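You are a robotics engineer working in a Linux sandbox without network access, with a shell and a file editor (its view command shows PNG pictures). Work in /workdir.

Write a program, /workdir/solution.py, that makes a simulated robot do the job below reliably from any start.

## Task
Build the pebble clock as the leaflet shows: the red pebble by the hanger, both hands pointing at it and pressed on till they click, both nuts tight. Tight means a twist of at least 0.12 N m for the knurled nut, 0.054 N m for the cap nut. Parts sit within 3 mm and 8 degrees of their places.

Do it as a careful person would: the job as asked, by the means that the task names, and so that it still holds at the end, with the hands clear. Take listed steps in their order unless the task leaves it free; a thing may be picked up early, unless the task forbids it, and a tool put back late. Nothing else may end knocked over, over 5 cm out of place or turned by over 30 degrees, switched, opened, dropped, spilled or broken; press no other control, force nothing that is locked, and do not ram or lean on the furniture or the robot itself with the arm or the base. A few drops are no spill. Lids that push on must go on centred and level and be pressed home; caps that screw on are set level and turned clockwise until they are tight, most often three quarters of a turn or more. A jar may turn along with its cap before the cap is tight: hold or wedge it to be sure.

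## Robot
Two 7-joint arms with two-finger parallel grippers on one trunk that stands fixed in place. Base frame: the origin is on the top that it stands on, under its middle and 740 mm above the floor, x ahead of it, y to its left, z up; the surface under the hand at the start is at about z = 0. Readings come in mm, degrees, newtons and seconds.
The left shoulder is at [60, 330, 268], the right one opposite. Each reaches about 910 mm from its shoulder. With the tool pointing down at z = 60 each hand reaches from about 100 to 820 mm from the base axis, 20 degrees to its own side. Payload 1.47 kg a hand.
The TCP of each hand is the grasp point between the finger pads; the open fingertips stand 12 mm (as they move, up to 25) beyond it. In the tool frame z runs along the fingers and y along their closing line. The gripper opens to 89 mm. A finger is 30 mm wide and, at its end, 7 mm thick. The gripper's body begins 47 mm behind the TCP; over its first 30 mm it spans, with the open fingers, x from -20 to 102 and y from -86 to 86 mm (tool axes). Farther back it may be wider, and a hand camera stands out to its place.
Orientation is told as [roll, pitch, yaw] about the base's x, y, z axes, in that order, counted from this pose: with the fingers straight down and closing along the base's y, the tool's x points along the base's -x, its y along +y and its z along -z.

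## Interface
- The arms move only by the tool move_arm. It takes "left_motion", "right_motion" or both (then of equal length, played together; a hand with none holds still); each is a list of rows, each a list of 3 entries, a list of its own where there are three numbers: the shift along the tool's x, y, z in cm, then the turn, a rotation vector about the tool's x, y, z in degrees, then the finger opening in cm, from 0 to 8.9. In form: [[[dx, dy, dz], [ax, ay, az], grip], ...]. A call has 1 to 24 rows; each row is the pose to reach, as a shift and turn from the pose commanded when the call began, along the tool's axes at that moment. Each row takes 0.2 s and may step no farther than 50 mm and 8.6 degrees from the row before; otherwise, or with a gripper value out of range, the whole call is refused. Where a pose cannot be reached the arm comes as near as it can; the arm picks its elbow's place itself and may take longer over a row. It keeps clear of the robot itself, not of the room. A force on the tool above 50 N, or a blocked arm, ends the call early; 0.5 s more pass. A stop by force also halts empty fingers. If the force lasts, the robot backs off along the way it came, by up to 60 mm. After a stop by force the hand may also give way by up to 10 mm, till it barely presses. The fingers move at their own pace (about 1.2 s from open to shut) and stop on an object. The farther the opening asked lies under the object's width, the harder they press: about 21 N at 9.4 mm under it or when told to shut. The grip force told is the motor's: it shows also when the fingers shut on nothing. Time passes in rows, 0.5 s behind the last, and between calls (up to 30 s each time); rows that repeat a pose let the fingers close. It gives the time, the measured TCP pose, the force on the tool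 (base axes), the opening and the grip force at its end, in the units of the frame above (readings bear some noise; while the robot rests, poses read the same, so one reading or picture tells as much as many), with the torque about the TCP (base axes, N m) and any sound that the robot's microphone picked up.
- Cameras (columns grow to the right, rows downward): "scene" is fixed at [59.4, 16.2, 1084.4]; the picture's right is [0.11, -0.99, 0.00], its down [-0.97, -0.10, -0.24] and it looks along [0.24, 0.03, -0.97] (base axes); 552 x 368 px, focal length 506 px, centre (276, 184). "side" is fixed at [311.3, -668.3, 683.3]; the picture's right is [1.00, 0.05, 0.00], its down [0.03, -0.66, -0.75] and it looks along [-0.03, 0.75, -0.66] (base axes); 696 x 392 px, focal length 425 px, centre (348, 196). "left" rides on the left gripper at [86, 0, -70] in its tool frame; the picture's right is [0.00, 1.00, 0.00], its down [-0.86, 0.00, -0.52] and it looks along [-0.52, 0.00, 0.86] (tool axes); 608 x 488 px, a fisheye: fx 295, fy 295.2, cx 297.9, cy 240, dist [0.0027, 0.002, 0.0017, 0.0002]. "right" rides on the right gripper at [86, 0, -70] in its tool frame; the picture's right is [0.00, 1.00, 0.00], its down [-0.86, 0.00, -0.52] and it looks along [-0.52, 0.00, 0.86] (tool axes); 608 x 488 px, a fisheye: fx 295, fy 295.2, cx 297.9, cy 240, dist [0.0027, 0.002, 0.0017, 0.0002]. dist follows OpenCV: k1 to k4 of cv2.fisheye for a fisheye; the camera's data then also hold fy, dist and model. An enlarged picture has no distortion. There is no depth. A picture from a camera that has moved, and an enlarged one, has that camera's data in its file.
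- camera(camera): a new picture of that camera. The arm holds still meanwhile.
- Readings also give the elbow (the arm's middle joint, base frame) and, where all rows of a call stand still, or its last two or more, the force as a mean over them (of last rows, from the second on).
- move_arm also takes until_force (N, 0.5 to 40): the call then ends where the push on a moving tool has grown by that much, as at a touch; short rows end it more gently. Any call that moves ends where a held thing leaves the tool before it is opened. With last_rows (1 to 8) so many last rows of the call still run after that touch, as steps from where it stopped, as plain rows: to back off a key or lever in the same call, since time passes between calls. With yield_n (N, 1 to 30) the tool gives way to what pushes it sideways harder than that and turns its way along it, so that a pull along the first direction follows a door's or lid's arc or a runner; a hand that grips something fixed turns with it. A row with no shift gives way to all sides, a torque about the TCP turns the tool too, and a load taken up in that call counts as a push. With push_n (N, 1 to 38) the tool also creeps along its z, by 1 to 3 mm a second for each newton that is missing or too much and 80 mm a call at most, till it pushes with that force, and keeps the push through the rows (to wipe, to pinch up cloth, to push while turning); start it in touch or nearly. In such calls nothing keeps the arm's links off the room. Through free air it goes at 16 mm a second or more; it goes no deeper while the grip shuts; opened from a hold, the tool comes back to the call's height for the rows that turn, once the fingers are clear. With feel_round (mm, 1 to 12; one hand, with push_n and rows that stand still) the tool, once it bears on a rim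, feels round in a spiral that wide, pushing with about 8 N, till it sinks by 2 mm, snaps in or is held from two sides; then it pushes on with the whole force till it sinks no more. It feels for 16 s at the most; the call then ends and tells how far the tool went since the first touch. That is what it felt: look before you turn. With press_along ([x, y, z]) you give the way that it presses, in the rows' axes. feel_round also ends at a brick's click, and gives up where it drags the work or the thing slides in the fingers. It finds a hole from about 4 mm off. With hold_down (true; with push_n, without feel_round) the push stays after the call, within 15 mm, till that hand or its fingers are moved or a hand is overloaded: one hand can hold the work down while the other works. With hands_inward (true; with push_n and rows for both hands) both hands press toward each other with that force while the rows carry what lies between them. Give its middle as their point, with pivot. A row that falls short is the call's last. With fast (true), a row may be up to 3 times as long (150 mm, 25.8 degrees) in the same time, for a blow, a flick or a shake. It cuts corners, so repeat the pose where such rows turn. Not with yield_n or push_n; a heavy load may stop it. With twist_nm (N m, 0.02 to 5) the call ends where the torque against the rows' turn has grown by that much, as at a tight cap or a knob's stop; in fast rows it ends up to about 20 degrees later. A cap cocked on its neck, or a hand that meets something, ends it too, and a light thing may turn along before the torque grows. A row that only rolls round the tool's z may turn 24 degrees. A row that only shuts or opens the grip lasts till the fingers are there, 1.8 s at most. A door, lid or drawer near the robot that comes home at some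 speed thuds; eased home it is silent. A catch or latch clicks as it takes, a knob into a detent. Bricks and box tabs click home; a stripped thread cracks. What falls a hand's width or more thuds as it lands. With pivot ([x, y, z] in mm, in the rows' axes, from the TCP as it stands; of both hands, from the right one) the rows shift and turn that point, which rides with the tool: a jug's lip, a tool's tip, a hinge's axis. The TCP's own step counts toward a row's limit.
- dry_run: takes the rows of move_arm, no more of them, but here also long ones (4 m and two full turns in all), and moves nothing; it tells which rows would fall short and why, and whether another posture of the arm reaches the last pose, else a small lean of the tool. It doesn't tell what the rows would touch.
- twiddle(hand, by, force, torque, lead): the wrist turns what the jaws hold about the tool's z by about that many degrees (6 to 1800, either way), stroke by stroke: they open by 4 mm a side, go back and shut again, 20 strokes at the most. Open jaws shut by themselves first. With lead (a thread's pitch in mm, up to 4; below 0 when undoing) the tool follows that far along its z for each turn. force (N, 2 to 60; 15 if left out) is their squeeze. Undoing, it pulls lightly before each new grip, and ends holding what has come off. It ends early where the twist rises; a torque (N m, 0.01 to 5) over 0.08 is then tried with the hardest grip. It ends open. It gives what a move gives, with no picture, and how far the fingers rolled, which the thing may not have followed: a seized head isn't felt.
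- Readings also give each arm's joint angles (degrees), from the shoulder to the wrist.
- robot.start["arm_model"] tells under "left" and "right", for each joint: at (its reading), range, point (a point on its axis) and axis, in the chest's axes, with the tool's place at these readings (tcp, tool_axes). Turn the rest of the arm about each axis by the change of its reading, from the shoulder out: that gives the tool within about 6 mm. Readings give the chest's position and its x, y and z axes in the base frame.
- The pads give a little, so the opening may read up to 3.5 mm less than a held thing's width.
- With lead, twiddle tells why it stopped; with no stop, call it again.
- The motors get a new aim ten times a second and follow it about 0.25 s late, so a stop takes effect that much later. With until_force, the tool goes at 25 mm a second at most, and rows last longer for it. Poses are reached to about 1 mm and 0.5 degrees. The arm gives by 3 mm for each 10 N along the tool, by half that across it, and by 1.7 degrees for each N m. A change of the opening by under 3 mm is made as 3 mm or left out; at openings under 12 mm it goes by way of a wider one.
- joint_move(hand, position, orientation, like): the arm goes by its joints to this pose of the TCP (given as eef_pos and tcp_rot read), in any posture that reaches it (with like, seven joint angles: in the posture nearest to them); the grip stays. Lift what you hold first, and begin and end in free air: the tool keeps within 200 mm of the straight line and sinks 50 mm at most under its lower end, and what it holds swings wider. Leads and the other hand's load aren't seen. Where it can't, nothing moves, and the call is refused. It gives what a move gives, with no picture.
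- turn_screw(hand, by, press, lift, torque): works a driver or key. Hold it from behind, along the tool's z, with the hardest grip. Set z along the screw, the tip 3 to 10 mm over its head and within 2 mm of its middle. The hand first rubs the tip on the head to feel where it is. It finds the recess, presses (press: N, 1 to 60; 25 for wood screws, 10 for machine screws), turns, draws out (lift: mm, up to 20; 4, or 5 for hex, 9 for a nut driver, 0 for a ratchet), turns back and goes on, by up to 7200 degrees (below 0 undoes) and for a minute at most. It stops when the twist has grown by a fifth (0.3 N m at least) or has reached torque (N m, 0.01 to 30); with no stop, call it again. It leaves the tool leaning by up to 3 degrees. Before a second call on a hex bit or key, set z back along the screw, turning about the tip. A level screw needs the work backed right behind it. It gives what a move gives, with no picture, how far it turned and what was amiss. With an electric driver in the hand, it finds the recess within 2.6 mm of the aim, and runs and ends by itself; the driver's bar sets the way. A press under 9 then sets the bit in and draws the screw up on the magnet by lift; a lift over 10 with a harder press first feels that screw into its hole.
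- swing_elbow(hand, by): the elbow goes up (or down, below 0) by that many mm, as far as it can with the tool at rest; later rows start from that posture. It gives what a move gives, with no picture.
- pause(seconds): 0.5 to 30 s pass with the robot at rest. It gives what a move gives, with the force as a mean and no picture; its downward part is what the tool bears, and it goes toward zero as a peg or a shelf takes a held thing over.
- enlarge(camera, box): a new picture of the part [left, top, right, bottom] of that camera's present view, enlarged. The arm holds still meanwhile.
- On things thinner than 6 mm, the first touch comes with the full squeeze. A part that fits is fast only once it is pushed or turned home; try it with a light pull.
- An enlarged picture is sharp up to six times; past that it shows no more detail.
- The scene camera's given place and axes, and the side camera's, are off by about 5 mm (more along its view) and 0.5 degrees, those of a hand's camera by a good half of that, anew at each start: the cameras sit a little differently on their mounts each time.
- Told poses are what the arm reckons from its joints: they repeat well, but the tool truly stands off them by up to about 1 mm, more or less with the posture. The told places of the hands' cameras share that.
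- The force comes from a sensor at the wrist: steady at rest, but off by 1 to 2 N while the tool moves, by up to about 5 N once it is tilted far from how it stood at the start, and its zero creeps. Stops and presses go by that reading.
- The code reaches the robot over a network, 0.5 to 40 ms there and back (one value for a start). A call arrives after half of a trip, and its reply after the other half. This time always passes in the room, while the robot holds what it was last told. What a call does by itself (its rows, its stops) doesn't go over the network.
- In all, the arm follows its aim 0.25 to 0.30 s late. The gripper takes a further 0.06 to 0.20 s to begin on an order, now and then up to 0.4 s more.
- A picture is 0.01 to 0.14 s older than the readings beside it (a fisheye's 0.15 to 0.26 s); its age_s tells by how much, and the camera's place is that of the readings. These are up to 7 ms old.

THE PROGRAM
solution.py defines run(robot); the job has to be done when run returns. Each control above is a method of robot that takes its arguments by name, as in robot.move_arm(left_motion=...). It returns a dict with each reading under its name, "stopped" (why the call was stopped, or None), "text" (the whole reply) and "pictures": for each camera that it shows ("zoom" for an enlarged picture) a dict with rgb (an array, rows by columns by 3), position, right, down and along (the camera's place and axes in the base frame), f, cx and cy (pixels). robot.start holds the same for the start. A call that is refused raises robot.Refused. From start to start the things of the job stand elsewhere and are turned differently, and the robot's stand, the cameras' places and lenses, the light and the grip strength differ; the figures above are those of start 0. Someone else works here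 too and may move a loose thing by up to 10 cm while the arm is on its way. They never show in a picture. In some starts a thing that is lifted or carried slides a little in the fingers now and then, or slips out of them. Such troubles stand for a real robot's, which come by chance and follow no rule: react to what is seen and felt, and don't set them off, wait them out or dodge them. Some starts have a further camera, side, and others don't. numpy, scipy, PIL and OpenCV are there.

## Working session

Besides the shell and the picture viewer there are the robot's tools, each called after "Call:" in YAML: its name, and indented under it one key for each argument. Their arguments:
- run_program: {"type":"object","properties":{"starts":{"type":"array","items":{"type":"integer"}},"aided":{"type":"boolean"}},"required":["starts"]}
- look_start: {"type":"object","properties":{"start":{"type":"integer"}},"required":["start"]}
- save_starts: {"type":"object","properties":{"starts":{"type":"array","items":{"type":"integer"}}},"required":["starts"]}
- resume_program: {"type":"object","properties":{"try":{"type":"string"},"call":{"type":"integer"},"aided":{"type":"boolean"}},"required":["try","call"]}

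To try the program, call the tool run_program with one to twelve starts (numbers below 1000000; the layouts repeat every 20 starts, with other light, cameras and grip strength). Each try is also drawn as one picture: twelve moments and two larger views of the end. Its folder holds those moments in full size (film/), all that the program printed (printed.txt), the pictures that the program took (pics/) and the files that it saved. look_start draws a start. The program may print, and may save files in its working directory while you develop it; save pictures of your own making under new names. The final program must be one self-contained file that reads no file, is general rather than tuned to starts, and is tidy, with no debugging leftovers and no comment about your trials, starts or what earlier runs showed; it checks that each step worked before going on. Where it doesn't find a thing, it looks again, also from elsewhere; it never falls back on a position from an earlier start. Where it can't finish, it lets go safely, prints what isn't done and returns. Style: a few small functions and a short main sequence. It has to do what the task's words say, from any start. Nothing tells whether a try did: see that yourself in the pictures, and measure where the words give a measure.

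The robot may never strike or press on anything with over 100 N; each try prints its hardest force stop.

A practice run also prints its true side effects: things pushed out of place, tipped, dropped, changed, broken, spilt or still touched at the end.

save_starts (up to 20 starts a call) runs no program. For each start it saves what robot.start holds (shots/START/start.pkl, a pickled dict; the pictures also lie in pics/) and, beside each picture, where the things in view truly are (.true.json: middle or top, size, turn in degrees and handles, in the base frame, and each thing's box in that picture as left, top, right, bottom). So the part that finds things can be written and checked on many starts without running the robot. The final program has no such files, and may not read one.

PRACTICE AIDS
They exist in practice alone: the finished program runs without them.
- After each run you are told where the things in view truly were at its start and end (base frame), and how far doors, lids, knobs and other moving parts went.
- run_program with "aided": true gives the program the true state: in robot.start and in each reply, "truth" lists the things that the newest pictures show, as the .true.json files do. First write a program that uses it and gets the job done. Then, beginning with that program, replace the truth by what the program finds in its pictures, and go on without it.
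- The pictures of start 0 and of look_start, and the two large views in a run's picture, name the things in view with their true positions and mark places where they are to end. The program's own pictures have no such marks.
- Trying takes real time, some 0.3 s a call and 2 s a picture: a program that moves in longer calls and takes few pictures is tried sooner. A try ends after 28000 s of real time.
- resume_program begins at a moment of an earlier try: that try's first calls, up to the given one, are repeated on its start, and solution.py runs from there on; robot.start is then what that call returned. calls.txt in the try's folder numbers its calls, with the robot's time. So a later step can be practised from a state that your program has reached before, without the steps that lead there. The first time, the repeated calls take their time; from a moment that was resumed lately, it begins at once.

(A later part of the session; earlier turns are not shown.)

```bash
cd /workdir && cat src/e_arm.py src/f_plan.py
```

```text
# ---------------------------------------------------------------- the arms

class Space:
    """Tells how closely the hand and its camera's rays pass the things in a height map."""

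    def __init__(self, heights):
        self.grown = functools.cache(lambda margin: cv2.dilate(heights, disc(2 * margin + 1)))

    def room(self, points, *margins):
        """How high the points stand over the things, these being widened by each margin."""
        uv = cells(points)
        return [(points[..., 2] - lookup(self.grown(margin), uv)).min(-1) for margin in margins]

    def crowding(self, places, R, hand):
        """A cost for each place of the TCP: nothing with room all round, infinite in touch."""
        fingers, body = (np.float32(places)[..., None, :] + np.float32(points @ R.T) for points in hand)
        touch, close, near = self.room(fingers, 1, 3, 6)
        body_touch, body_near = self.room(body, 6, 12)
        cost = 14 * (close < 1) + 4 * (near < 1) + 3 * (touch < 1.6) + 10 * (body_near < 10)
        return np.where((touch < 1) | (body_touch < 4), np.inf, cost)

    def obstruction(self, target, way):
        """A cost for what stands before and behind a part that is seen from this direction."""
        steps = np.arange(-16, 200, 4.)
        rays = target + circle(11, 5, 8)[:, None] + steps[:, None] * way
        blocked = rays[..., 2] < lookup(self.grown(1), cells(rays))
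        behind = blocked & (steps < 0) & (rays[..., 2] > target[2] - 3)
        return 70 * (blocked & (steps > 8)).any(1).mean() + 15 * behind.any(1).mean()


class Arm:
    def __init__(self, robot, readings, name):
        self.robot, self.readings, self.name = robot, readings, name
        self.mount, self.bias, self.white = np.zeros(6), np.zeros(3), np.full(3, 200.)
        self.opening, self.parked, self.clicks = min(self.gap(), OPEN), False, 0
        self.other = self.plan = None
        self.side, self.lens = (1 if name == 'left' else -1), robot.start['pictures'][name]
        model, chest = robot.start['arm_model'][name], np.array(robot.start['chest position'])
        self.zero, self.limits = np.array(model['at']), np.array(model['range'])
        self.points, self.axes = model['point'] + chest, unit(model['axis'])
        self.tcp, self.tool_axes = model['tcp'] + chest, np.array(model['tool_axes']).T
        self.shoulder = self.points[0] * [1, 1, 0]

    def call(self, control, **arguments):
        reply = getattr(self.robot, control)(**arguments)
        self.readings.update(reply)
        self.clicks += 'snap' in reply['text']
        if 'left the tool' in (reply['stopped'] or ''):
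            raise Trouble('the part slipped out of the fingers')
        return reply

    def read(self, key):
        return np.array(self.readings[f'{self.name}_{key}'], float)

    def pose(self):
        return self.read('eef_pos') + self.bias, Rotation.from_euler('xyz', self.read('tcp_rot'), degrees=True).as_matrix() @ DOWN

    def gap(self):
        return float(self.read('finger_gap'))

    def holds(self):
        return self.read('grip_force') > 5 and self.gap() > self.opening + 1.5

    def solids(self):
        p, R = self.pose()
        return [grid(*box) @ R.T + p for box in gripper_boxes(self.gap())]

    def forward(self, joints):
        """The tool's pose, and the joints' points and axes."""
        R, shift, points, axes = np.eye(3), np.zeros(3), [], []
        for point, axis, turn in zip(self.points, self.axes, joints - self.zero):
            points.append(R @ point + shift)
            axes.append(R @ axis)
            R = R @ rot(axis * turn)
            shift = points[-1] - R @ point
        return R @ self.tcp + shift, R @ self.tool_axes, np.array(points), np.array(axes)

    def balls(self, joints):
        """The middles of balls, 100 mm across, that cover the forearm, the wrist and the hand."""
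        p, R, points, _ = self.forward(joints)
        hand = np.array([[0, 0, -15], [0, 0, -85], [62, 0, -82], [0, 0, -170], [0, 0, -240]]) @ R.T + p
        return np.vstack([np.linspace(points[3], points[4], 7), hand])

    def clearance(self, joints):
        """How well the arm keeps off the scene camera's pole and the other arm's shoulder."""
        balls = self.balls(joints)[:, :2]
        return min(dist(balls, [-10, 0]).min() - 100, dist(balls, [80, -310 * self.side]).min() - 178)

    def facing(self, p):
        """The easy posture turned towards a point."""
        return np.array([heading(p - self.shoulder) * self.axes[0, 2], 0, 0, 110, 0, 70, 0])

    def neutral(self, p):
        """The tool's yaw over a point with the last joint in the middle of its range."""
        return heading(self.forward(self.facing(p))[1][:, 1]) - 90

    def solve(self, p, R, joints=None):
        """Joint angles that reach the pose, near the given ones or else with the elbow up; or None."""
        if joints is None:
            joints = self.facing(p)
            _, S, _, axes = self.forward(joints)
            joints[6] = wrap(heading(R[:, 1]) - heading(S[:, 1])) * np.sign(axes[6, 2])
        weights = np.array([1, 1, .05, 1, 1, 1, 1])
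        for _ in range(25):
            tcp, S, points, axes = self.forward(joints)
            error = np.r_[p - tcp, cv2.Rodrigues(R @ S.T)[0][:, 0] * 200]
            if np.linalg.norm(error) < .5:
                return joints
            J = np.r_[np.cross(axes, tcp - points).T, axes.T * 200]
            step = np.degrees(weights * (J.T @ np.linalg.solve(J * weights @ J.T + 30 * np.eye(6), error)))
            joints = np.clip(joints + step / max(1, abs(step).max() / 25), *(self.limits + [4, -4]).T)
        return None

    def strain(self, p, R, haste=0):
        """A cost for a pose: for joints near their ends, a long reach, or nearness to the stand."""
        joints = self.solve(p, R)
        if joints is None or self.clearance(joints) < 0:
            return np.inf
        over = np.r_[abs(joints[[2, 4, 6]]) - [25, 90, 140], joints[3] - 164, 45 - joints[3], 7 - joints[5] / 2]
        place = (dist(p[:2], self.shoulder[:2]) - 520) / 15, (170 - np.hypot(*p[:2])) / 4
        return np.maximum(np.r_[over, place, haste * abs(joints - self.read('joint angles')).max()], 0).sum()

    def rows(self, rows, **options):
        motion = [[(shift / 10).tolist(), turn.tolist(), self.opening / 10] for shift, turn in rows]
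        return self.call('move_arm', **{self.name + '_motion': motion}, **options)

    def stay(self, count, **options):
        return self.rows([(np.zeros(3), np.zeros(3))] * count, **options)

    def grip(self, opening):
        self.opening = float(opening)
        self.stay(1)

    def push(self, force, **options):
        """Presses straight down with this force."""
        return self.stay(5, push_n=force, press_along=(-UP @ self.pose()[1]).tolist(), **options)

    def move(self, *poses, rest=0, step=45, **options):
        """Goes through the poses along straight lines; tells why it stopped early, if it did."""
        steps, self.parked = [], False
        for (p0, R0), (p1, R1) in zip((self.pose(), *poses), poses):
            turn = rotvec(R0.T @ R1)
            count = int(np.ceil(max(dist(p0, p1) / step, np.linalg.norm(turn) / 7.8) - .01))
            steps += [(p0 + (p1 - p0) * k / count, R0 @ rot(turn * k / count)) for k in range(1, count + 1)]
        steps = (steps or [poses[-1]]) + [poses[-1]] * rest
        for first in range(0, len(steps), 22):
            p0, R0 = self.pose()
            rows = [((p - p0) @ R0, rotvec(R0.T @ R)) for p, R in steps[first:first + 22]]
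            stopped = self.rows(rows, **options)['stopped']
            if stopped or dist(self.pose()[0], steps[first + len(rows) - 1][0]) > 25:
                return stopped or 'out of reach'
        return None

    def reach(self, *poses):
        if self.move(*poses, rest=2):
            raise Trouble(f'the {self.name} arm did not get where it should')

    def touch(self, p, R, force=2.5):
        """Goes slowly towards a pose, and tells whether it met something on the way."""
        return bool(self.move((p, R), rest=1, step=1.2, until_force=force))

    def align(self, p, R):
        """Goes to a nearby pose as exactly as the arm can."""
        for _ in range(4):
            self.reach((p, R))
            now, S = self.pose()
            if dist(now[:2], p[:2]) < .3 and np.linalg.norm(rotvec(S.T @ R)) < .4:
                break

    def route(self, p, R, space, hand):
        """The shortest free way to a pose: up and inwards, a swing of the joints, then outwards and down."""
        (p0, R0), now, then = self.pose(), self.read('joint angles'), self.solve(p, R)
        theirs = self.other.balls(self.other.read('joint angles'))

        def room(joints):
            return min(self.clearance(joints), dist(self.balls(joints)[:, None], theirs).min() - 120)

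        def ways():
            for share, height in grid((0, .25, .5, 1), (0, 120, 145, 175, 215, 260, 320, 400, 480)):
                over = np.maximum([p0, p], [-np.inf, -np.inf, height])
                inner = over + share * ([310, 260 * self.side, 0] - over) * [1, 1, 0]
                yield (dist([p0, p], over) + dist(over, inner)).sum(), (over, inner)

        def checked(over, inner):
            keys = [now, self.solve(over[0], R0, now), self.solve(inner[0], R0, now),
                    self.solve(inner[1], R, then), self.solve(over[1], R, then), then]
            if any(joints is None or joints[3] < 25 for joints in keys[1:]):
                return
            legs = [np.linspace(a, b, int(abs(b - a).max() / 3) + 2) for a, b in zip(keys, keys[1:])]
            poses = [self.forward(joints)[:2] for joints in legs[2]]
            poses += [(q, S) for a, b, S in zip(over, inner, (R0, R)) for q in np.linspace(a, b, int(dist(a, b) / 15))]
            points = np.vstack([hand @ S.T + q for q, S in poses])
            near, wide = space.room(points, 6, 18)
            if near > 3 and points[:, 2].min() > FLOOR - 12:
                closer = min(0, room(now), room(then)) - min(map(room, np.vstack(legs)[::2]))
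                if closer < 8:
                    yield 300 * (wide < 10), (over, inner, keys[3])

        return None if then is None else cheapest(ways(), checked)[1]

    def swing(self, p, R, joints, splits=3):
        """Goes to a pose by the joints; a swing that the arm refuses is made in halves."""
        turn = Rotation.from_matrix(R @ DOWN).as_euler('xyz', degrees=True)
        try:
            stopped = self.call('joint_move', hand=self.name, position=(p - self.bias).tolist(),
                                orientation=turn.tolist(), like=joints.tolist())['stopped']
        except self.robot.Refused:
            if not splits:
                raise
            half = (self.read('joint angles') + joints) / 2
            self.swing(*self.forward(half)[:2], half, splits - 1)
            return self.swing(p, R, joints, splits - 1)
        if stopped:
            raise Trouble(f'the {self.name} arm met something')

    def travel(self, p, R, space, load=()):
        """Goes to a pose through free air, round or over whatever stands between, and comes to rest."""
        hand = np.vstack([*gripper_points(*[round(max(self.opening, self.gap()))] * 2), *load])
        route, (p0, R0), self.parked = self.route(p, R, space, hand), self.pose(), False
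        if route is None:
            raise Trouble(f'the {self.name} arm has no free way')
        over, inner, joints = route
        if dist(p0, inner[0]) > 1 or (not self.holds() and abs(self.gap() - self.opening) > 3):
            self.reach((over[0], R0), (inner[0], R0))
        self.swing(inner[1], R, joints)
        if dist(p, inner[1]) > 1:
            self.reach((over[1], R), (p, R))
        else:
            self.call('pause', seconds=.6)

    def above(self, p, R, load=()):
        """The place over a pose from which the fingers go down to it, flat side first."""
        way = unit(UP - R[2, 1] * R[:, 1])
        lowest = p[2] + (np.vstack([*gripper_points(30, 30), *load]) @ R[2]).min()
        return p + way * max(FLOOR + 2 - lowest, 25) / way[2]

    def look(self, point, radius):
        """An enlarged view of the ball of this radius round a point."""
        p, R = self.pose()
        x, y, z = ((point - p) @ R - CAMERA) @ rot([0, -31, 0]) @ spin(90)
        middle = np.array([self.lens['cx'], self.lens['cy']]) + self.lens['f'] * np.arctan2(np.hypot(x, y), z) * unit([x, y])
        half = min(self.lens['f'] * radius / np.linalg.norm([x, y, z]), 240)
        middle = np.clip(middle, half, np.array(self.lens['rgb'].shape[1::-1]) - half)
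        box = [int(edge) for edge in (*(middle - half), *(middle + half))]
        return View(self.call('enlarge', camera=self.name, box=box)['pictures']['zoom'], self)


# ---------------------------------------------------------------- planning a move

LEANS = (-35, -28, -20, -10, 0, 10, 20, 30, 38, 46, 54)
GRIPS = grid((0, -3.5, 3.5, -7, 7, -9, 9, -10.7, 10.7, -12.5, 12.5),     # across the pads
             (0, 1.2, 2, 3.2, 4.3, 5.4, 6.3, 7.2))                       # and into them
YAWS = np.arange(0, 360, 15.)


def closing_lines(part, round_piece):
    """Nearly level directions in which the fingers can close on the part."""
    axis = part.R[:, 2]
    lines = np.array([spin(yaw)[:, 0] for yaw in heading(np.cross(UP, axis) + [0, 1e-6, 0]) + YAWS])
    if 'hand' in part.kind:
        lines = np.array([part.R @ spin(FLAT + yaw)[:, 0] for yaw in YAWS])
    elif round_piece:
        lines -= np.outer(lines @ axis, axis)
    return [unit(y) for y in lines if np.linalg.norm(y) > .8 and abs(unit(y)[2]) < .5]


def grasps(part, space, piece=0, faces=False):
    """For each way of holding the tool: its places round a piece of the part, and their costs.

    A flat part on its edge can also be taken by the upper half of its faces."""
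    axis, body = part.R[:, 2], part.pieces()[piece] + 4 * faces * UP
    middle = body.mean(0) if piece == PEG or faces else part.p
    for y in (axis, -axis) if faces else closing_lines(part, piece == PEG or part.kind.endswith('nut')):
        down = unit(y * y[2] - UP)
        level = np.c_[np.cross(y, down), y, down]
        coaxial = np.clip(np.degrees(np.arctan2(-axis @ level[:, 0], -axis @ down)), LEANS[0], LEANS[-1])
        for lean in {*LEANS, round(coaxial)}:
            R = level @ rot([0, lean, 0])
            local = (body - middle) @ R
            low, high = local[:, 1].min(), local[:, 1].max()
            contacts = np.array([local[abs(local[:, 1] - side) < .4].mean(0) for side in (low, high)])
            hold = np.min([np.minimum(15 - abs(GRIPS[:, 0] + x), GRIPS[:, 1] - z) for x, _, z in contacts], 0)
            places = middle - np.c_[GRIPS[:, 0], np.full(len(GRIPS), -(low + high) / 2), TIP - GRIPS[:, 1]] @ R.T
            grasp = SimpleNamespace(R=R, lean=lean, piece=piece, width=high - low, opening=round(high - low + 9))
            grasp.hand = gripper_points(round(grasp.width), grasp.opening)
            costs = (space.crowding(places, R, grasp.hand) + np.where(hold > -.5, 45 * np.exp(-hold / 2.2), np.inf)
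                     + dist(*contacts[:, ::2]) + abs(lean) / 8 + 40 * abs(y[2]) + abs(GRIPS[:, 0]) / 5)
            if piece == PEG:
                fingers = (places - part.p)[:, None] + grasp.hand[0] @ R.T
                costs[((fingers @ axis > -10.6) & (dist(fingers, 0) < 16)).any(1)] = np.inf
            if np.isfinite(costs).any():
                yield grasp, places, costs


def seat_goals(table, seats, part, grasp):
    """How a part that is held this way can go onto one of the seats."""
    R, fit = upright(part.R), FITS[part.kind]
    askew = angle(grasp.R[:, 2], -part.R[:, 2])
    if part.kind.endswith('nut'):
        costs = np.where((askew < 3) & (GRIPS[:, 0] == 0), 0, np.inf)
    elif 'hand' in part.kind:
        costs = askew * .6 + 60 * (round(heading(grasp.R[:, 1] @ part.R) - FLAT) % 45 > 0)
    else:
        costs = askew * .2
    yaws = [table.dial.yaw - heading(R[:, 0])] if 'hand' in part.kind else YAWS
    places = np.array([table.dial.seat(*seat) for seat in seats])
    if askew < 60:
        yield costs, SimpleNamespace(R=R, places=places, yaws=yaws, reach=fit.reach, slack=fit.slack, seats=seats)


def rest_goals(spots, part, grasp):
    """How it can be laid on a free spot, so that it is easier to take from there."""
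    y = grasp.R[:, 1]
    for lean, roll in [(lean, 0) for lean in {*LEANS, grasp.lean}] + [(0, -40), (0, 40)]:
        R = rot(unit(np.cross(y, UP)) * roll) @ rot(y * (lean - grasp.lean)) @ part.R
        height, tilt = -(np.vstack(SHAPES[part.kind]) @ R[2]).min(), angle(R[:, 2], UP)
        cost = min(5 * tilt, max(115 - tilt, 0) / 2) if 'pebble' in part.kind else tilt / 3 + 2 * max(tilt - 52, 0)
        yield cost + (abs(lean) + abs(roll)) / 8, SimpleNamespace(
            R=R, places=spots + UP * (height + .3), yaws=YAWS, reach=height - 1.6, slack=6, seats=None)


def offer_goals(dial, side, part, grasp):
    """How the hand of one side, lying level, can hold a pebble out by its peg for the other hand."""
    for sign, height in ((1, 150), (-1, 195)):
        R = tool(90 * side * sign, 89 * sign) @ grasp.R.T @ part.R
        places = np.array([[x, dial.p[1] - 40 * side, height] for x in (290, 340)])
        if R[2, 2] > .6:
            yield angle(R[:, 2], UP) / 3, SimpleNamespace(R=R, places=places, yaws=range(-45, 46, 15),
                                                          reach=np.inf, slack=0, seats=None)


def free_spots(heights, near):
    """A few places on the bare table with room all round."""
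    room = cv2.distanceTransform(np.uint8(heights == 0), cv2.DIST_L2, 5)
    spots, chosen = grid(range(130, 560, 15), range(-525, 530, 15), [0]), []
    reach = dist(abs(spots), [60, 330, 0])
    costs = np.maximum(85 - lookup(room, cells(spots)), 0) * 8 + np.maximum(340 - reach, 0) * 2 + dist(spots, near) / 2
    for spot in spots[np.argsort(costs)[:250]]:
        if len(chosen) < 5 and all(dist(spot, other) > 70 for other in chosen):
            chosen.append(spot)
    return np.array(chosen)


def plan_move(arms, part, choices, goals, space, noise):
    """The best arm, grasp and tool pose for bringing the part to one of its goals."""
    def options():
        for grasp, places, costs in choices:
            for extra, goal in goals(part, grasp):
                turn = goal.R @ part.R.T
                below = -(grasp.hand[0] @ (turn @ grasp.R)[2]).min() - (places - part.p) @ turn[2]
                short = np.maximum(below - goal.reach, 0)
                total = np.where(short < goal.slack + .05, costs + extra + 3 * short, np.inf)
                k = total.argmin()
                yield total[k] + noise(), (grasp, places[k], goal, short[k])

    def with_arm(grasp, p, goal, short):
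        for arm in arms:
            cost = arm.strain(p, grasp.R) + arm.strain(arm.above(p, grasp.R), grasp.R) / 2 + 4 * arm.parked
            yield cost + noise(), (arm, grasp, p, goal, short)

    def with_place(arm, grasp, p, goal, short):
        for yaw in goal.yaws:
            turn = spin(yaw) @ goal.R @ part.R.T
            R, places = turn @ grasp.R, goal.places + UP * short + turn @ (p - part.p)
            for k, cost in enumerate(space.crowding(places + UP, R, grasp.hand)):
                yield cost + abs(wrap(yaw)) / 40, (SimpleNamespace(
                    arm=arm, part=part, grasp=grasp, pick=p, place=places[k], R=R, short=short,
                    seat=goal.seats and goal.seats[k]),)

    def reachable(plan):
        yield plan.arm.strain(plan.place, plan.R), plan

    return cheapest(options(), with_arm, with_place, reachable, limit=250)


def plan_part(arms, table, part, seats, noise, others=()):
    """Straight onto a seat where that is safe; else into the other hand, or to a free spot, lying better."""
    heights, around = table.heights(but=part), Space(table.heights(but=part, more=[*part.pieces()[1:], *others]))
    space, choices = Space(heights), list(grasps(part, around))
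    if part.kind.endswith(('hand', 'knurled nut')) and abs(part.R[2, 2]) < .4:
        choices += grasps(part, space, faces=True)
    plans = [plan_move(arms, part, choices, functools.partial(seat_goals, table, seats), space, noise)]
    if plans[0][0] > 55 and 'pebble' in part.kind and part.tilt() > 70:
        pegs = list(grasps(part, space, PEG))
        plans += [plan_move([arm], part, pegs, functools.partial(offer_goals, table.dial, arm.side), space, noise)
                  for arm in arms]
    if min(cost for cost, _ in plans) > 70:
        goals = functools.partial(rest_goals, free_spots(raise_to(heights.copy(), part.pieces()), part.p))
        cost, plan = plan_move(arms, part, choices, goals, space, noise)
        plans.append((cost + 40 + 30 * (len(plans) > 1), plan))
    return min(plans, key=lambda plan: plan[0])[1]


def plan_rest(table, plan, noise):
    """A tool pose for laying down a part that is in the fingers already."""
    heights, grasp = table.heights(), [(plan.grasp, plan.pick[None], np.zeros(1))]
    goals = functools.partial(rest_goals, free_spots(heights, plan.arm.pose()[0]))
    rest = plan_move([plan.arm], plan.part, grasp, goals, Space(heights), noise)[1]
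    return (rest.place, rest.R) if rest else (plan.pick, plan.grasp.R)


def way_out(dial, part):
    """The shortest shift that frees a part which lies partly under the dial."""
    over = morph(fill(SIZE, [cells(s) for s in (dial.body(), *dial.solids())]), cv2.MORPH_DILATE, 7)
    for shift in np.vstack([circle(radius, 0) for radius in range(0, 40, 3)]):
        if part.p[2] < FACE and not lookup(over, cells(part.points() + shift)).any():
            return shift
    return np.zeros(3)


def viewpoint(arm, space, target, views, noise):
    """A tool pose from which the camera sees the target freely and from a new side."""
    (p0, R0), hand = arm.pose(), gripper_points(OPEN, OPEN)

    def ways():
        for azimuth, elevation in grid(range(0, 360, 30), (45, 60, 78)):
            way = spin(azimuth) @ rot([0, -elevation, 0])[:, 0]
            alike = sum(max(55 - angle(way, view.p - target), 0) for view in views)
            yield space.obstruction(target, way) + 2 * alike + elevation / 10 + noise(), (azimuth, way)

    def poses(azimuth, way):
        for turn, lean, distance in grid((-40, 0, 40), (-20, 0), (200, 260)):
            R = tool(azimuth + 180 + turn, lean)
            p = target + way * distance - R @ CAMERA
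            if angle(hand[0] - CAMERA, -way @ R).min() > 13:
                yield (distance - 200 - lean) / 5 + dist(p, p0) / 50, (p, R)

    def checked(p, R):
        yield space.crowding(p - 8 * UP, R, hand) + arm.strain(p, R, haste=.08), (p, R)

    return cheapest(ways(), poses, checked)[1]
```

```bash
cd /workdir && cat src/g_job.py; cat mk.sh fn.sh lg.sh; cat dev.py
```

```text
# ---------------------------------------------------------------- looking round

STATIONS = ((170, 125), (430, 125), (430, 375), (250, 400))    # mirrored for the right arm

# The tool's turn and lean, and the dial's middle in the tool frame.
CALIBRATION = ((125, 0, 60, -70, 190), (105, 25, -60, 70, 110), (65, -20, 50, 80, 120), (30, 0, -65, -80, 100),
               (0, 20, 60, 0, 200), (-30, -20, -60, 60, 180), (-65, 25, 40, -80, 110), (-105, 0, 65, 80, 110),
               (-125, -15, -60, -60, 170))


class Scout:
    """Moves the hand cameras about and keeps the table's model up to date."""

    def __init__(self, robot):
        readings = dict(robot.start)
        self.arms = left, right = [Arm(robot, readings, name) for name in ('left', 'right')]
        left.other, right.other = right, left
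        self.table, self.calibrated = Table(), False
        self.doubt, self.random = 0, np.random.default_rng(0)

    def noise(self):
        """A random cost, so that what has failed is tried in another way."""
        return self.doubt * self.random.random()

    def offering(self, arm):
        """The solids of the other hand, if that holds a pebble out to this one."""
        return arm.other.solids() if arm.other.holds() and arm.other.plan.grasp.piece == PEG else []

    def space(self, arm):
        return Space(self.table.heights(more=self.offering(arm)))

    def park(self, arm):
        if not arm.parked:
            arm.travel(np.array([250, 620 * arm.side, 300.]), tool(-135 + 45 * arm.side), self.space(arm))
            arm.parked = True

    def go(self, arm, p, R, load=()):
        if not self.offering(arm):
            self.park(arm.other)
        arm.travel(p, R, self.space(arm), load)

    def overlook(self, arm, spot):
        """A wide view straight down on a spot."""
        space, hand = self.space(arm), gripper_points(OPEN, OPEN)
        poses = [(spot + 420 * UP - R @ CAMERA, R) for R in (tool(yaw, 15) for yaw in YAWS)]
        options = [(abs(dist(p[:2], arm.shoulder[:2]) - 420) / 15 + space.crowding(p, R, hand), (p, R)) for p, R in poses]
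        pose = cheapest(options, lambda p, R: [(arm.strain(p, R, haste=.04), (p, R))])[1]
        if pose is None:
            return []
        arm.opening = OPEN
        self.go(arm, *pose)
        return [arm.look(spot, 205)]

    def survey(self, shift):
        """Finds the dial, the obstacles and all parts that are not known yet or have moved."""
        table = self.table
        views = [view for arm in self.arms for x, y in STATIONS
                 for view in self.overlook(arm, np.array([x, y * arm.side, 0]) + shift)]
        dial = find_dial(views)
        if not self.calibrated:
            for arm in self.arms:
                whiten(arm, dial, views)
        table.dial = turn_to_hanger(refine_dial(dial, views) or dial, views)
        table.map(views)
        if not self.calibrated:
            for arm in self.arms[::-1]:
                self.calibrate(arm)
            table.map([view.correct(view.arm.mount, view.arm.bias) for view in views])
            self.calibrated = True
        table.forget_missing(views)
        self.gather(table.strays(views))

    def calibrate(self, arm):
        """Finds how the camera sits on its mount from unlike views of the dial's twelve holes."""
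        dial, space, views = self.table.dial, self.space(arm), []
        middle = dial.at(UP * FACE)
        for turn, lean, *offset in CALIBRATION:
            for share in (1, .8, .6, .3, 0):
                R = tool(arm.neutral(middle) + turn * share, lean * share)
                p = middle - R @ np.multiply(offset, [share, share, 1])
                if space.crowding(p - 20 * UP, R, gripper_points(OPEN, OPEN)) + arm.strain(p, R) < 8:
                    self.go(arm, p, R)
                    views.append(arm.look(middle, 95))
                    break
        spots = [dark_spots(view) for view in views]

        def errors(x):
            holes = Dial(*x[6:]).holes()
            found = [view.correct(x[:6], 0).on(uv, holes[0, 2]) for view, uv in zip(views, spots)]
            return np.array([holes - seen[dist(holes[:, None], seen).argmin(1)] for seen in found])[..., :2]

        fit = least_squares(lambda x: np.r_[errors(x).ravel(), x[:3] * .02], np.r_[np.zeros(6), dial.p[:2], dial.yaw, 0],
                            loss='soft_l1', f_scale=.5)
        if np.median(abs(errors(fit.x))) > .4:
            raise Trouble(f'the {arm.name} camera could not be calibrated')
        arm.mount, arm.bias = fit.x[:6], -UP * fit.x[9]
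        self.table.dial = Dial(*fit.x[6:9])

    def gather(self, strays):
        """Takes a close look at each of the strays, nearest first."""
        table, todo = self.table, []
        for colour, p in strays:
            if all(other != colour or dist(p[:2], q[:2]) > 19 for other, q in todo):
                todo.append((colour, p))
        here = self.arms[0].pose()[0]
        while todo:
            colour, p = todo.pop(int(np.argmin([dist(here, q) for _, q in todo])))
            alike = [part for part in table.parts() if COLOURS[part.kind] == colour]
            if table.lacking(colour) and all(dist((p - part.p) * [1, 1, .5], 0) > 12 for part in alike):
                self.locate(colour, p)
                here = p

    def locate(self, colour, near):
        """Recognises the part near a point from three or more sides and adds it to the loose ones."""
        arm = min(self.arms, key=lambda arm: dist(near, arm.shoulder) + 60 * arm.parked)
        table, space, views, sides = self.table, self.space(arm), [], []
        arm.opening = OPEN
        while len(views) < 5 and (pose := viewpoint(arm, space, near, views, self.noise)):
            self.go(arm, *pose)
            views.append(table.screen(arm.look(near, 50), near, colour))
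            sides.append(outline(views[-1], colour, near, 14))
            good = sum(len(side) > 10 for side in sides)
            if len(views) - good > 1 + good:
                break
            if good >= 3:
                fits = [recognise(kind, views, sides, near) for kind in SHAPES if COLOURS[kind] == colour]
                part, score, _ = max(fits, key=lambda fit: fit[1] * fit[2])
                if score > (.5 if part.kind.endswith('nut') else .62) and part.kind in table.lacking(colour):
                    table.loose.append(part)
                    return part
        return None

    def find_again(self, expected):
        """Locates a part that has just been let go."""
        part = self.locate(COLOURS[expected.kind], expected.p)
        if part is None:
            raise Trouble(f'the {expected.kind} is not where it was let go')
        if part.kind == 'knurled nut' and part.R[:, 2] @ expected.R[:, 2] < 0:
            part.R = part.R @ DOWN
        return part

    def inspect(self, arm, part, axes, give):
        """The part as one view from here shows it, or None if it is not about where it should be."""
        view = arm.look(part.points().mean(0), 45 if 'hand' in part.kind else 26)
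        view.hidden |= view.cover(self.offering(arm)[:5])
        seen, score = follow(part, self.table.screen(view, part.p, COLOURS[part.kind]), stiffness(axes, give))
        return seen if score > .5 else None

    def sight_dial(self, arm):
        """Brings the dial's pose up to date with one wide view from where the hand is."""
        views = [arm.look(self.table.dial.at(UP * FACE), 160)]
        dial = refine_dial(self.table.dial, views, 16)
        if dial is None:
            raise Trouble('the dial has moved')
        self.table.dial = refine_dial(dial, views, 3) or dial


def whiten(arm, dial, views):
    """Takes the dial's face as that camera's white."""
    face = dial.at(np.vstack([circle(radius, FACE) for radius in (30, 45, 85)]))
    pixels = np.vstack([lookup(view.rgb, view.px(face))[view.shows(face)] for view in views if view.arm is arm])
    if len(pixels) < 8:
        raise Trouble(f'the {arm.name} camera did not see the dial')
    arm.white = np.median(pixels, 0)


def dark_spots(view):
    grey = view.rgb.mean(2)
    spots = grey < .72 * cv2.morphologyEx(grey, cv2.MORPH_CLOSE, disc(41))
    _, _, stats, middles = cv2.connectedComponentsWithStats(spots.astype(np.uint8))
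    middles = middles[(stats[:, 4] > 50) & (stats[:, 4] < 900)]
    if len(middles) < 6:
        raise Trouble("the dial's holes are not in view")
    return middles


# ---------------------------------------------------------------- building

class Builder(Scout):
    def advance(self):
        """Brings one part of the current step onto its seat, or nearer to it."""
        table = self.table
        seats = table.open_seats()
        parts = [part for part in table.loose if any(part.kind == seat[0] for seat in seats)]
        if not parts:
            raise Trouble(f'the {seats[0][0]} was not found')
        for part, seat in itertools.product(parts, seats):
            if table.sits_on(part, seat) and abs(table.misaim(part)) < 3.5:
                return self.drive_home(part, seat)
        part = max(parts, key=lambda part: (round(part.tilt() / 20), -MARKS.count(part.kind)))
        seats = [seat for seat in seats if seat[0] == part.kind]
        plan = plan_part(self.arms, table, part, seats, self.noise)
        if plan is None:
            return self.nudge(part)
        self.grasp(plan)
        if plan.seat and table.sits_on(part, plan.seat):
            return self.fasten(plan)
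        self.lift(plan)
        if plan.grasp.piece == PEG:
            plan = self.hand_over(plan, seats)
        if plan.seat is None:
            return self.find_again(self.lay_down(plan, plan.place, plan.R))
        self.insert(plan)
        return self.fasten(plan)

    def grasp(self, plan):
        arm, part, R = plan.arm, plan.part, plan.grasp.R
        arm.plan, arm.opening, arm.clicks = plan, plan.grasp.opening, 0
        self.go(arm, arm.above(plan.pick, R), R)
        self.table.take(part)
        seen = self.inspect(arm, part, np.eye(3), (4, 4, .3, 1, 1, 6))
        if seen is None or dist(seen.p, part.p) > 3.5:
            if not self.offering(arm):
                raise Trouble(f'the {part.kind} is no longer where it was')
            seen = part
        p = plan.pick + (seen.p - part.p) * [1, 1, 0]
        arm.align(arm.above(p, R), R)
        if arm.move((p, R), rest=1, until_force=4) and arm.pose()[0][2] > p[2] + 1:
            raise Trouble(f'the fingers met something beside the {part.kind}')
        plan.held = seen.within(*arm.pose())
        plan.held.p[1] -= np.mean([f(plan.held.pieces()[plan.grasp.piece][:, 1]) for f in (min, max)])
        arm.grip(max(plan.grasp.width - 10, 0))
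        if not arm.holds() or abs(arm.gap() - plan.grasp.width) > 3.5:
            raise Trouble(f'the {part.kind} is not in the fingers')

    def lift(self, plan):
        (p, R), arm = plan.arm.pose(), plan.arm
        p = p + way_out(self.table.dial, plan.part) + UP
        if arm.move((p, R), (arm.above(p, R, plan.held.pieces()), R), until_force=6):
            raise Trouble(f'the {plan.part.kind} is caught')

    def hand_over(self, offer, seats):
        """Holds a pebble out by its peg and takes it from above with the other hand."""
        giver, taker = offer.arm, offer.arm.other
        self.go(giver, offer.place, offer.R, offer.held.pieces())
        p, R = giver.pose()
        plan = plan_part([taker], self.table, offer.held.moved(p, R), seats, self.noise, giver.solids())
        if plan is None:
            raise Trouble(f'the {taker.name} hand cannot take the {offer.part.kind} over')
        self.grasp(plan)
        giver.grip(offer.grasp.opening)
        giver.reach((p - 60 * R[:, 2], R))
        self.park(taker)
        return plan

    def carry(self, plan, p, R):
        load = plan.held.pieces()
        self.go(plan.arm, plan.arm.above(p, R, load), R, load)
        if not plan.arm.holds():
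            raise Trouble(f'the {plan.part.kind} slipped out of the fingers')

    def lay_down(self, plan, p, R):
        """Lets the part go with the tool in this pose, and tells how it should lie."""
        self.carry(plan, p, R)
        plan.arm.move((p, R), until_force=3)
        self.release(plan.arm, plan.grasp.opening)
        return plan.held.moved(p, R)

    def release(self, arm, opening):
        arm.grip(opening)
        p, R = arm.pose()
        arm.move((arm.above(p, R), R), rest=2)

    def seating(self, plan):
        """Looks at the dial and the held part, and gives the tool's pose with that part on its seat."""
        arm, kind = plan.arm, plan.part.kind
        self.sight_dial(arm)
        p, R = arm.pose()
        part = plan.held.moved(p, R)
        part = self.inspect(arm, part, R, (1.5, .3, .15, .5, 3, 5)) or part
        plan.held = part.within(p, R)
        turn = np.eye(3) if kind.endswith('nut') else upright(part.R) @ part.R.T
        turn = spin(self.table.misaim(part.moved(0, turn))) @ turn
        return self.table.dial.seat(*plan.seat) + turn @ (p - part.p), turn @ R

    def gauge(self, arm, kind, p, R):
        """Touches the shaft's tip with the part's rim; this settles the depth that a picture leaves open."""
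        aside = p + UP * FITS[kind].entry + .68 * SHAPES[kind][0][:, 0].max() * R[:, 1]
        arm.align(aside + 4 * UP, R)
        if not arm.touch(aside - 4 * UP, R, 2):
            raise Trouble(f'the {kind} does not meet the shaft')
        sight, higher = R @ (CAMERA - [0, 0, 45]), arm.pose()[0][2] - aside[2]
        arm.move((aside + (higher + 3) * UP, R))
        return sight / sight[2] * higher

    def insert(self, plan):
        """Lowers the part into its hole or onto the shaft, feeling round where it bears on a rim."""
        arm, kind, fit = plan.arm, plan.part.kind, FITS[plan.part.kind]
        self.carry(plan, plan.place, plan.R)
        p, R = self.seating(plan)
        plan.place = p = p if 'pebble' in kind else p + self.gauge(arm, kind, p, R)
        arm.align(p + UP * (fit.entry + 3), R)
        for search in ({}, {'feel_round': 2.5}, {'feel_round': 4}, {'feel_round': 5}, None):
            now, R = arm.pose()
            arm.touch(np.r_[now[:2], min(now[2], p[2] + plan.short)], R)
            if arm.pose()[0][2] < p[2] + fit.home:
                return
            if search is not None:
                arm.push(8 if search else 4, **search)
        raise Trouble(f'the {kind} does not go on')

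    def fasten(self, plan):
        """Screws or presses the held part home and lets go of it."""
        arm, kind = plan.arm, plan.part.kind
        if 'hand' in kind and not arm.clicks:
            self.aim(arm, plan.held.moved(*arm.pose()))
        R = upright(plan.held.moved(*arm.pose()).R)
        if kind.endswith('nut'):
            arm.push(4)
            return self.tighten(arm, plan.seat, plan.place[2])
        self.press(arm, (10,) if 'pebble' in kind else (12, 16, 20))
        self.release(arm, plan.grasp.opening)
        return self.check(arm, plan.seat, R, firm='pebble' in kind)
< truncated lines 316-396 >
...rm.touch(home - 2 * UP, R)
        self.press(arm, (12,) if 'pebble' in kind else (14, 19, 24, 30))
        self.release(arm, opening)
        return self.check(arm, seat, part.R, firm=True)

    def nudge(self, part):
        """Rolls a part that the fingers cannot get round towards more room, under a fingertip."""
        self.table.take(part)
        room = cv2.distanceTransform(np.uint8(self.table.heights() < part.p[2]), cv2.DIST_L2, 5)
        shift = max(circle(15, 0), key=lambda shift: lookup(room, cells(part.p + shift)) + self.noise())
        arm, p, R = self.hover(np.r_[part.p[:2], part.pieces()[0][:, 2].max() + 6], 0, (0, -20, 20, -35))
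        arm.reach((p, R))
        arm.touch(p - 9 * UP, R, 1.5)
        arm.move((arm.pose()[0] + 1.5 * shift, R), step=3, push_n=2, press_along=(-UP @ R).tolist())
        self.release(arm, 0)
        self.find_again(part.moved(shift, np.eye(3)))

    def let_go(self):
        """Lays down whatever is still held and lifts both hands clear."""
        for arm in sorted(self.arms, key=lambda arm: -arm.pose()[0][2]):
            (p, R), plan = arm.pose(), arm.plan
            if arm.holds() and not self.offering(arm) and not arm.move((arm.above(p, R, plan.held.pieces()), R), until_force=4):
                self.lay_down(plan, *plan_rest(self.table, plan, self.noise))
            elif p[2] < FLOOR + TIP or arm.holds() or self.offering(arm):
                if arm.holds() and not self.offering(arm):
                    arm.touch(p * [1, 1, 0], R)
                self.release(arm, arm.gap() + 8 * arm.holds())

    def finish(self):
        for step in (self.let_go, *(functools.partial(self.park, arm) for arm in self.arms)):
            try:
                step()
            except (Trouble, self.arms[0].robot.Refused) as trouble:
                print('While clearing the hands:', trouble)
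        undone = self.table.faults()
        print('Not done: ' + ', '.join(undone) if undone else 'The clock is built.')


def run(robot):
    builder, moves = Builder(robot), 0
    for attempt in range(20):
        try:
            builder.let_go()
            builder.survey(spin(100 * attempt)[:, 0] * 45 * (attempt > 0))
            while builder.table.open_seats() and moves < 60:
                builder.advance()
                moves, builder.doubt = moves + 1, builder.doubt / 2
            break
        except (Trouble, robot.Refused) as trouble:
            print('Looking again:', trouble)
            builder.doubt += 5
    builder.finish()
#!/bin/bash
# mk.sh -> clean solution.py;  mk.sh dev [opts] [RUNPREFIX NNNN] -> with harness (and a saved state)
cd /workdir
cat src/[a-g]_*.py > solution.py
if [ "$1" = dev ]; then printf '\nVERBOSE=False; ONLY=None; SKIP_GREY=False; DUMP=False; STATE=None\n%s\n' "$2" >> solution.py
  if [ -n "$3" ]; then printf 'N0=%d; STATE="%s"\n' $((10#$4)) "$(cat runs/$3*/$(printf %04d $((10#$4))).state)" >> solution.py; fi
  cat dev.py >> solution.py; fi
python3 -c "import runpy; runpy.run_path('solution.py')" && wc -l solution.py
f () 
{ 
    grep -m${5:-1} -B$3 -A$4 "$2" runs/${RUN:-042}_start$1/log.txt | grep -v "^--\|state" | sed -E "s/^ *[0-9]+ +[0-9]+ +//; s/'until_force'/uf/; s/'push_n'/pn/; s/'feel_round'/fr/; s/, / /g; s/-0\.0/0/g; s/\.0([] ,)])/\1/g" | cut -c1-${W:-200};
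    echo
}
#!/bin/bash
# lg.sh RUNPREFIX 'from pattern' nlines [occurrence]
f=$(ls runs/$1*/log.txt | head -1); n=$(grep -n -- "$2" $f | sed -n "${4:-1}p" | cut -d: -f1)
tail -n +$n $f | grep -v " state \|  q #" | head -${3:-30} | sed -E "s/^ *[0-9]+ +[0-9]+ +//; s/np.float64//; s/'until_force'/uf/; s/'push_n'/pn/; s/'feel_round'/fr/; s/, / /g; s/-0\.0/0/g; s/\.0([] ,)])/\1/g; s/'force': 18 'torque': [0-9.]+ 'lead': [0-9.]+//" | cut -c1-${W:-190}


# ======================= development harness
import re, zlib, base64, time, traceback, contextlib, pickle
_T0=time.time(); _S=dict(truth={},n=0,clock=0)
def _f(x,k=1): return np.round(np.asarray(x,float),k).tolist()
def _log(*a): print('%4d %5d'%(time.time()-_T0,_S['clock']),*a,flush=True)
def _part(q): return None if q is None else '%s %s t%.0f h%.0f'%(q.kind[:6],_f(q.p),q.tilt(),heading(q.R[:,0] if q.tilt()<5 or 'hand' in q.kind else q.R[:,2]))
def _true(q):
    T=_S.get('now') or []
    if q is None or not T: return ''
    c=q.p+q.R@({'hour hand':[15.4,0,0],'minute hand':[23.4,0,0]}.get(q.kind,[0,0,0]) if 'pebble' not in q.kind else [0,0,(SHAPES[q.kind][0][:,2].max()-19)/2])
    t=min(T,key=lambda t:dist(t['centre'],c))
    return '| true d%s t%s y%s'%(_f(c-t['centre']),t['tilt'],t['yaw']) if dist(t['centre'],c)<25 else '| true none'
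def _wrap(owner,name,after=None,before=None):
    old=owner[name] if isinstance(owner,dict) else getattr(owner,name)
    def new(*a,**k):
        t=time.time()
        if before: before(*a,**k)
        r=old(*a,**k); _S['dt']=time.time()-t
        if after: after(r,*a,**k)
        return r
    if isinstance(owner,dict): owner[name]=new
    else: setattr(owner,name,new)
def _held(r,arm):
    p,R=arm.pose(); k=_S.get('kind','')
    T=[t for t in r.get('truth') or [] if k and 'pebble' not in k and k.split()[0] in t['name']]
    return '[z%s t%s y%s]'%(T[0]['centre'][2],T[0]['tilt'],T[0]['yaw']) if T else ''
def _call(r,arm,control,**k):
    _S['n']+=1; _S['clock']=r.get('clock',_S['clock'])
    if r.get('truth'): _S['now']=r['truth']
    if control=='enlarge': return
    if control=='pause': return
    if control=='joint_move' and abs(arm.read('joint angles')-k['like']).max()<25 and not r['stopped'] and not VERBOSE and 'leant' not in r['text']: return
    if abs(arm.read('joint angles')[2])>80 or control=='joint_move': _log('   q #%d'%_S['n'],control,arm.name[0],_f(arm.read('joint angles'),0),_f(arm.pose()[0],0))
    o={a:(round(b,2) if isinstance(b,float) else b) for a,b in k.items() if 'motion' not in a and a not in('press_along','hand','position','orientation','force','torque','lead')}
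    ex=[re.sub(r'stops so far.*|stopped in row (\d+) \(\w+ hand\):',lambda m:'STOP'+m[1] if m[1] else '',l.replace('the force on the tool changed by as much as was asked','touch').split('; the comm')[0].replace('tool went since the first touch',''))[:70] for l in r['text'].split('\n') if not l.startswith(('left_','right_','chest','clock','left joints','right joints'))]
    rows=k.get(arm.name+'_motion',[])
    if o or ex or VERBOSE or (rows and rows[-1][2]!=_S.get('g') and len(rows)==1):
        _log('   #%d'%_S['n'],arm.name[0],len(rows),o,_f(arm.pose()[0]),_f(arm.read('tcp_rot'),0),'F',_f(arm.read('ft_force')),'g%.1f/%.0f'%(arm.gap(),arm.read('grip_force')),_held(r,arm),*ex)
    if rows: _S['g']=rows[-1][2]
def _look(v,arm,point,radius): _S.setdefault('views',[]).append(v); _S['views']=_S['views'][-8:]; v.n=_S['n']; v.pose,v.gap=arm.pose(),arm.gap()
def _outline(r,view,colour,near,reach): view.mask,view.hid,view.planes=view.colour(colour),view.hidden,r
def _save(tag,views,parts):
    ims=[]
    for v in views:
        im=v.rgb[:,:,::-1].astype(np.uint8).copy()
        if hasattr(v,'hid'):
            im[v.hid]=im[v.hid]*.75+(40,0,0); cv2.drawContours(im,contours(v.mask&~v.hid),-1,(0,255,0),1)
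        for q,c in zip(parts,((0,0,255),(255,255,0))):
            if q is not None:
                cv2.drawContours(im,contours(v.cover(q.pieces())),-1,c,1)
        ims.append(cv2.resize(im,(608,608)))
    if ims: cv2.imwrite('%04d_%s.jpg'%(_S['n'],tag.replace(' ','_')),np.hstack(ims),[1,85])
def _dump(tag,views,**more):
    D=[dict(rgb=cv2.imencode('.png',v.rgb.round().astype(np.uint8))[1],f=v.f,c=v.centre,p=v.p,A=v.A,pose=v.pose,gap=v.gap,white=v.arm.white,hid=getattr(v,'hid',None)) for v in views]
    pickle.dump((D,more),open('%04d_%s.pk'%(_S['n'],tag.replace(' ','_')),'wb'))
def _tab(t): return dict(dial=(*t.dial.p[:2],t.dial.yaw,t.dial.p[2]),blocks=t.blocks,posts=t.posts,parts=[(q.kind,q.p,q.R) for q in t.parts()])
def _pre_locate(s,colour,near): _S['views']=[]; _S['scores']=[]; _S['kinds']=s.table.lacking(colour)
def _locate(r,s,colour,near):
    _log('locate',colour,_f(near,0),len(_S['views']),_S['views'] and _S['views'][0].arm.name[0],_S['scores'][-3:],'->',_part(r),_true(r),'%.0fs'%_S['dt']); _save('loc',_S['views'],[r])
    if DUMP or r is None or len(_S['views'])>3 or (r.tilt()>1): _dump('loc',_S['views'],colour=colour,near=near,truth=_S.get('now'),table=_tab(s.table),kinds=_S['kinds'])
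def _inspect(r,s,arm,part,axes,give):
    v=_S['views'][-1]; q,sc=_S.pop('follow',(None,0))
    _log(' inspect #%d'%_S['n'],_part(part),'n',len(v.planes),'sc %.2f'%sc,'fill %.2f'%_S.pop('fill',-1),'OK' if r else 'NO',q and ('d',_f((q.p-part.p)@axes),_f(rotvec(q.R@part.R.T)@axes,0)),_true(q or part)); _save('ins',[v],[q,part])
    if r is None or DUMP: _dump('ins',[v],part=(part.kind,part.p,part.R),axes=axes,give=give,truth=_S.get('now'),table=_tab(s.table))
def _hold(h,piece):
    b=h.pieces()[piece]; return min(min(15-abs(c[0]),TIP-c[2]) for c in [b[abs(b[:,1]-s)<.4].mean(0) for s in (b[:,1].min(),b[:,1].max())])
def _plan(p,arms,table,part,seats,noise,others=()):
    if p is None: return _log('PLAN none',_part(part),_S.pop('costs',0))
    h=part.within(p.pick,p.grasp.R); _S['kind']=part.kind
    _log('PLAN',_part(part),p.arm.name[0],'yaw %.0f lean %.0f roll %.0f'%(heading(p.grasp.R[:,1])-90,p.grasp.lean,np.degrees(np.arcsin(p.grasp.R[2,1]))),'off %.1f depth %.1f w %.1f'%(h.p[0],TIP-h.p[2],p.grasp.width),'hold %.1f'%_hold(h,p.grasp.piece),'->',p.seat and _f(p.seat[1:],0),_f(p.place,0),'yaw %.0f tip %.0f'%(heading(p.R[:,1])-90,angle(p.R[:,2],-UP)),'t%.0f short %.1f'%(h.moved(p.place,p.R).tilt(),p.short),'cost',_S.pop('costs',0),'%.1fs'%_S['dt'])
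def _dial(r,s,arm=None):
    d=s.table.dial; T=[t for t in _S.get('now') or [] if 'dial' in t['name']]
    _log(' dial',_f(d.p),'%.1f'%d.yaw,T and ('true',_f(np.array(T[0]['centre'])-14.5*spin(T[0]['yaw']+90)[:,0])[:2],T[0]['yaw']+90))
_G=globals()
_wrap(Arm,'route',lambda r,arm,p,R,*a:(r is None or dist(r[0],r[1]).max()>1) and _log('   route',arm.name[0],_f(arm.pose()[0],0),_f(p,0),r and _f(r[1],0)))
_wrap(Arm,'swing',None,lambda arm,p,R,joints,splits=3:splits<3 and _log('   half',splits,arm.name[0],_f(arm.read('joint angles'),0),_f(joints,0),_f(p,0)))
_ls=least_squares
def least_squares(f,x,**k):
    r=_ls(f,x,**k)
    if len(x)==10: _log(' resid %.2f %.2f'%(np.median(abs(r.fun)),np.percentile(abs(r.fun),90)))
    return r
_wrap(Arm,'call',_call); _wrap(Arm,'look',_look); _wrap(_G,'outline',_outline); _wrap(Scout,'locate',_locate,_pre_locate); _wrap(Scout,'inspect',_inspect)
_wrap(_G,'recognise',lambda r,kind,*a:_S['scores'].append((kind[:3],round(float(r[1]),2),round(float(r[2]),2))))
_wrap(_G,'follow',lambda r,*a:_S.update(follow=r)); _wrap(_G,'filled',lambda r,*a:_S.update(fill=r)); _wrap(_G,'plan_part',_plan)
_wrap(_G,'plan_move',lambda r,*a:_S.setdefault('costs',[]).append(round(float(r[0]),1)))
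_wrap(Scout,'sight_dial',_dial,lambda s,arm:None); _wrap(Scout,'calibrate',lambda r,s,arm:(_log('cal',arm.name,_f(arm.mount,2),_f(arm.bias[2],2)),_dial(r,s)))
_wrap(Table,'strays',lambda r,t,views:(_log('strays',len(r),'loose',len(t.loose),'fitted',len(t.fitted)),_save('survey',views,[]),DUMP and _dump('survey',views,table=_tab(t),walls=cv2.imencode('.png',(t.wall_heights/2).astype(np.uint8))[1])))
_wrap(Table,'fit',lambda r,t,part,seat:_log('FITTED',_part(part),len(t.fitted)))
_wrap(_G,'refine_dial',lambda r,d,views,*a,**k:r is None and (_save('nodial',views,[]),_dump('nodial',views,dial=(*d.p[:2],d.yaw,d.p[2]))))
def _state(b):
    t=b.table; P=lambda q:(q.kind,q.p,q.R)
    d=dict(arms=[(a.mount,a.bias,a.white,a.opening,a.parked) for a in b.arms],dial=(*t.dial.p[:2],t.dial.yaw,t.dial.p[2]),blocks=t.blocks,posts=t.posts,
           walls=cv2.imencode('.png',np.ceil(t.wall_heights/2).astype(np.uint8))[1].tobytes(),loose=[P(q) for q in t.loose],fitted={k:P(q) for k,q in t.fitted.items()})
    open('%04d.state'%_S['n'],'wb').write(base64.b64encode(zlib.compress(pickle.dumps(d)))); _log('state',_S['n'])
_wrap(Builder,'advance',None,_state)
def _restore(b,shift):
    d=pickle.loads(zlib.decompress(base64.b64decode(STATE))); t=b.table; Scout.survey=_survey; b.calibrated=True
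    for a,x in zip(b.arms,d['arms']): a.mount,a.bias,a.white,a.opening,a.parked=x
    t.dial,t.blocks,t.posts=Dial(*d['dial']),d['blocks'],d['posts']; t.wall_heights=cv2.imdecode(np.frombuffer(d['walls'],np.uint8),0).astype(np.float32)*2
    t.loose=[Part(*q) for q in d['loose']]; t.fitted={k:Part(*q) for k,q in d['fitted'].items()}
_survey=Scout.survey
if STATE: Scout.survey=_restore; _S['n']=N0
false=False; MODEL={"left": {"at": [55.75, -46.75, -31.26, 127.56, -22.36, 94.25, -148.51], "range": [[-175.0, 175.0], [-116.0, 118.0], [-175.0, 175.0], [-3.0, 181.0], [-175.0, 175.0], [-95.0, 178.0], [-175.0, 175.0]], "point": [[60.0, 330.0, 0.0], [60.0, 330.0, 0.0], [-60.1, 506.4, 200.8], [-20.3, 496.3, 233.5], [281.9, 346.4, 331.0], [281.9, 346.4, 331.0], [347.0, 306.8, 234.1]], "axis": [[0.0, 0.0, -1.0], [0.8266, 0.5628, 0.0], [0.4099, -0.602, -0.6852], [0.5065, 0.775, -0.378], [-0.8512, 0.5193, -0.0758], [0.5207, 0.8537, 0.0015], [-0.0023, -0.0004, 1.0]], "slides": [false, false, false, false, false, false, false], "tcp": [347.4, 306.9, 84.3], "tool_axes": [[-1.0, -0.0019, -0.0023], [-0.0019, 1.0, 0.0004], [0.0023, 0.0004, -1.0]]}, "right": {"at": [9.88, 23.09, 29.1, 82.55, -11.18, 77.3, -140.46], "range": [[-175.0, 175.0], [-116.0, 118.0], [-175.0, 175.0], [-3.0, 181.0], [-175.0, 175.0], [-95.0, 178.0], [-175.0, 175.0]], "point": [[60.0, -330.0, 0.0], [60.0, -330.0, 0.0], [173.2, -310.3, 269.6], [210.4, -277.9, 251.6], [490.7, -66.4, 250.2], [490.7, -66.4, 250.2], [549.2, -18.0, 153.2]], "axis": [[0.0, 0.0, 1.0], [-0.1716, 0.9852, 0.0], [0.3863, 0.0673, 0.9199], [-0.5907, 0.784, 0.1907], [0.7525, 0.6206, -0.2204], [-0.6359, 0.7717, 0.0017], [-0.0015, 0.0009, -1.0]], "slides": [false, false, false, false, false, false, false], "tcp": [549.0, -17.8, 3.4], "tool_axes": [[-1.0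, 0.0008, 0.0015], [0.0008, 1.0, 0.0009], [-0.0015, 0.0009, -1.0]]}}
_wrap(Builder,'gauge',lambda r,*a:_log(' gauge',_f(r)))
_run=run
def run(robot):
    if 'left' not in robot.start['pictures']:
        for c in ('left','right'): robot.start['pictures'][c]=robot.camera(camera=c)['pictures'][c]
        _S['n']+=2
        robot.start.setdefault('arm_model',MODEL)
    if ONLY:
        keep=[[s for s in step if ONLY(s)] for step in STEPS]
        Table.open_seats=lambda t:next(filter(None,([s for s in st if s not in t.fitted] for st in keep)),[])
    if SKIP_GREY:
        g=Scout.gather; Scout.gather=lambda s,strays:g(s,[x for x in strays if x[1][1]<190])
    with open('log.txt','w') as f, contextlib.redirect_stdout(f):
        try: _run(robot)
        except Exception: traceback.print_exc(file=f)
        _log('end')
    L=open('log.txt').read().split('\n')
    print('\n'.join(['%s x%d'%(l[:110].replace('Looking again: ',''),L.count(l)) for l in dict.fromkeys(L) if l.startswith(('Looking','Not done','The clock','Traceback','While'))]+L[-2:]))
```

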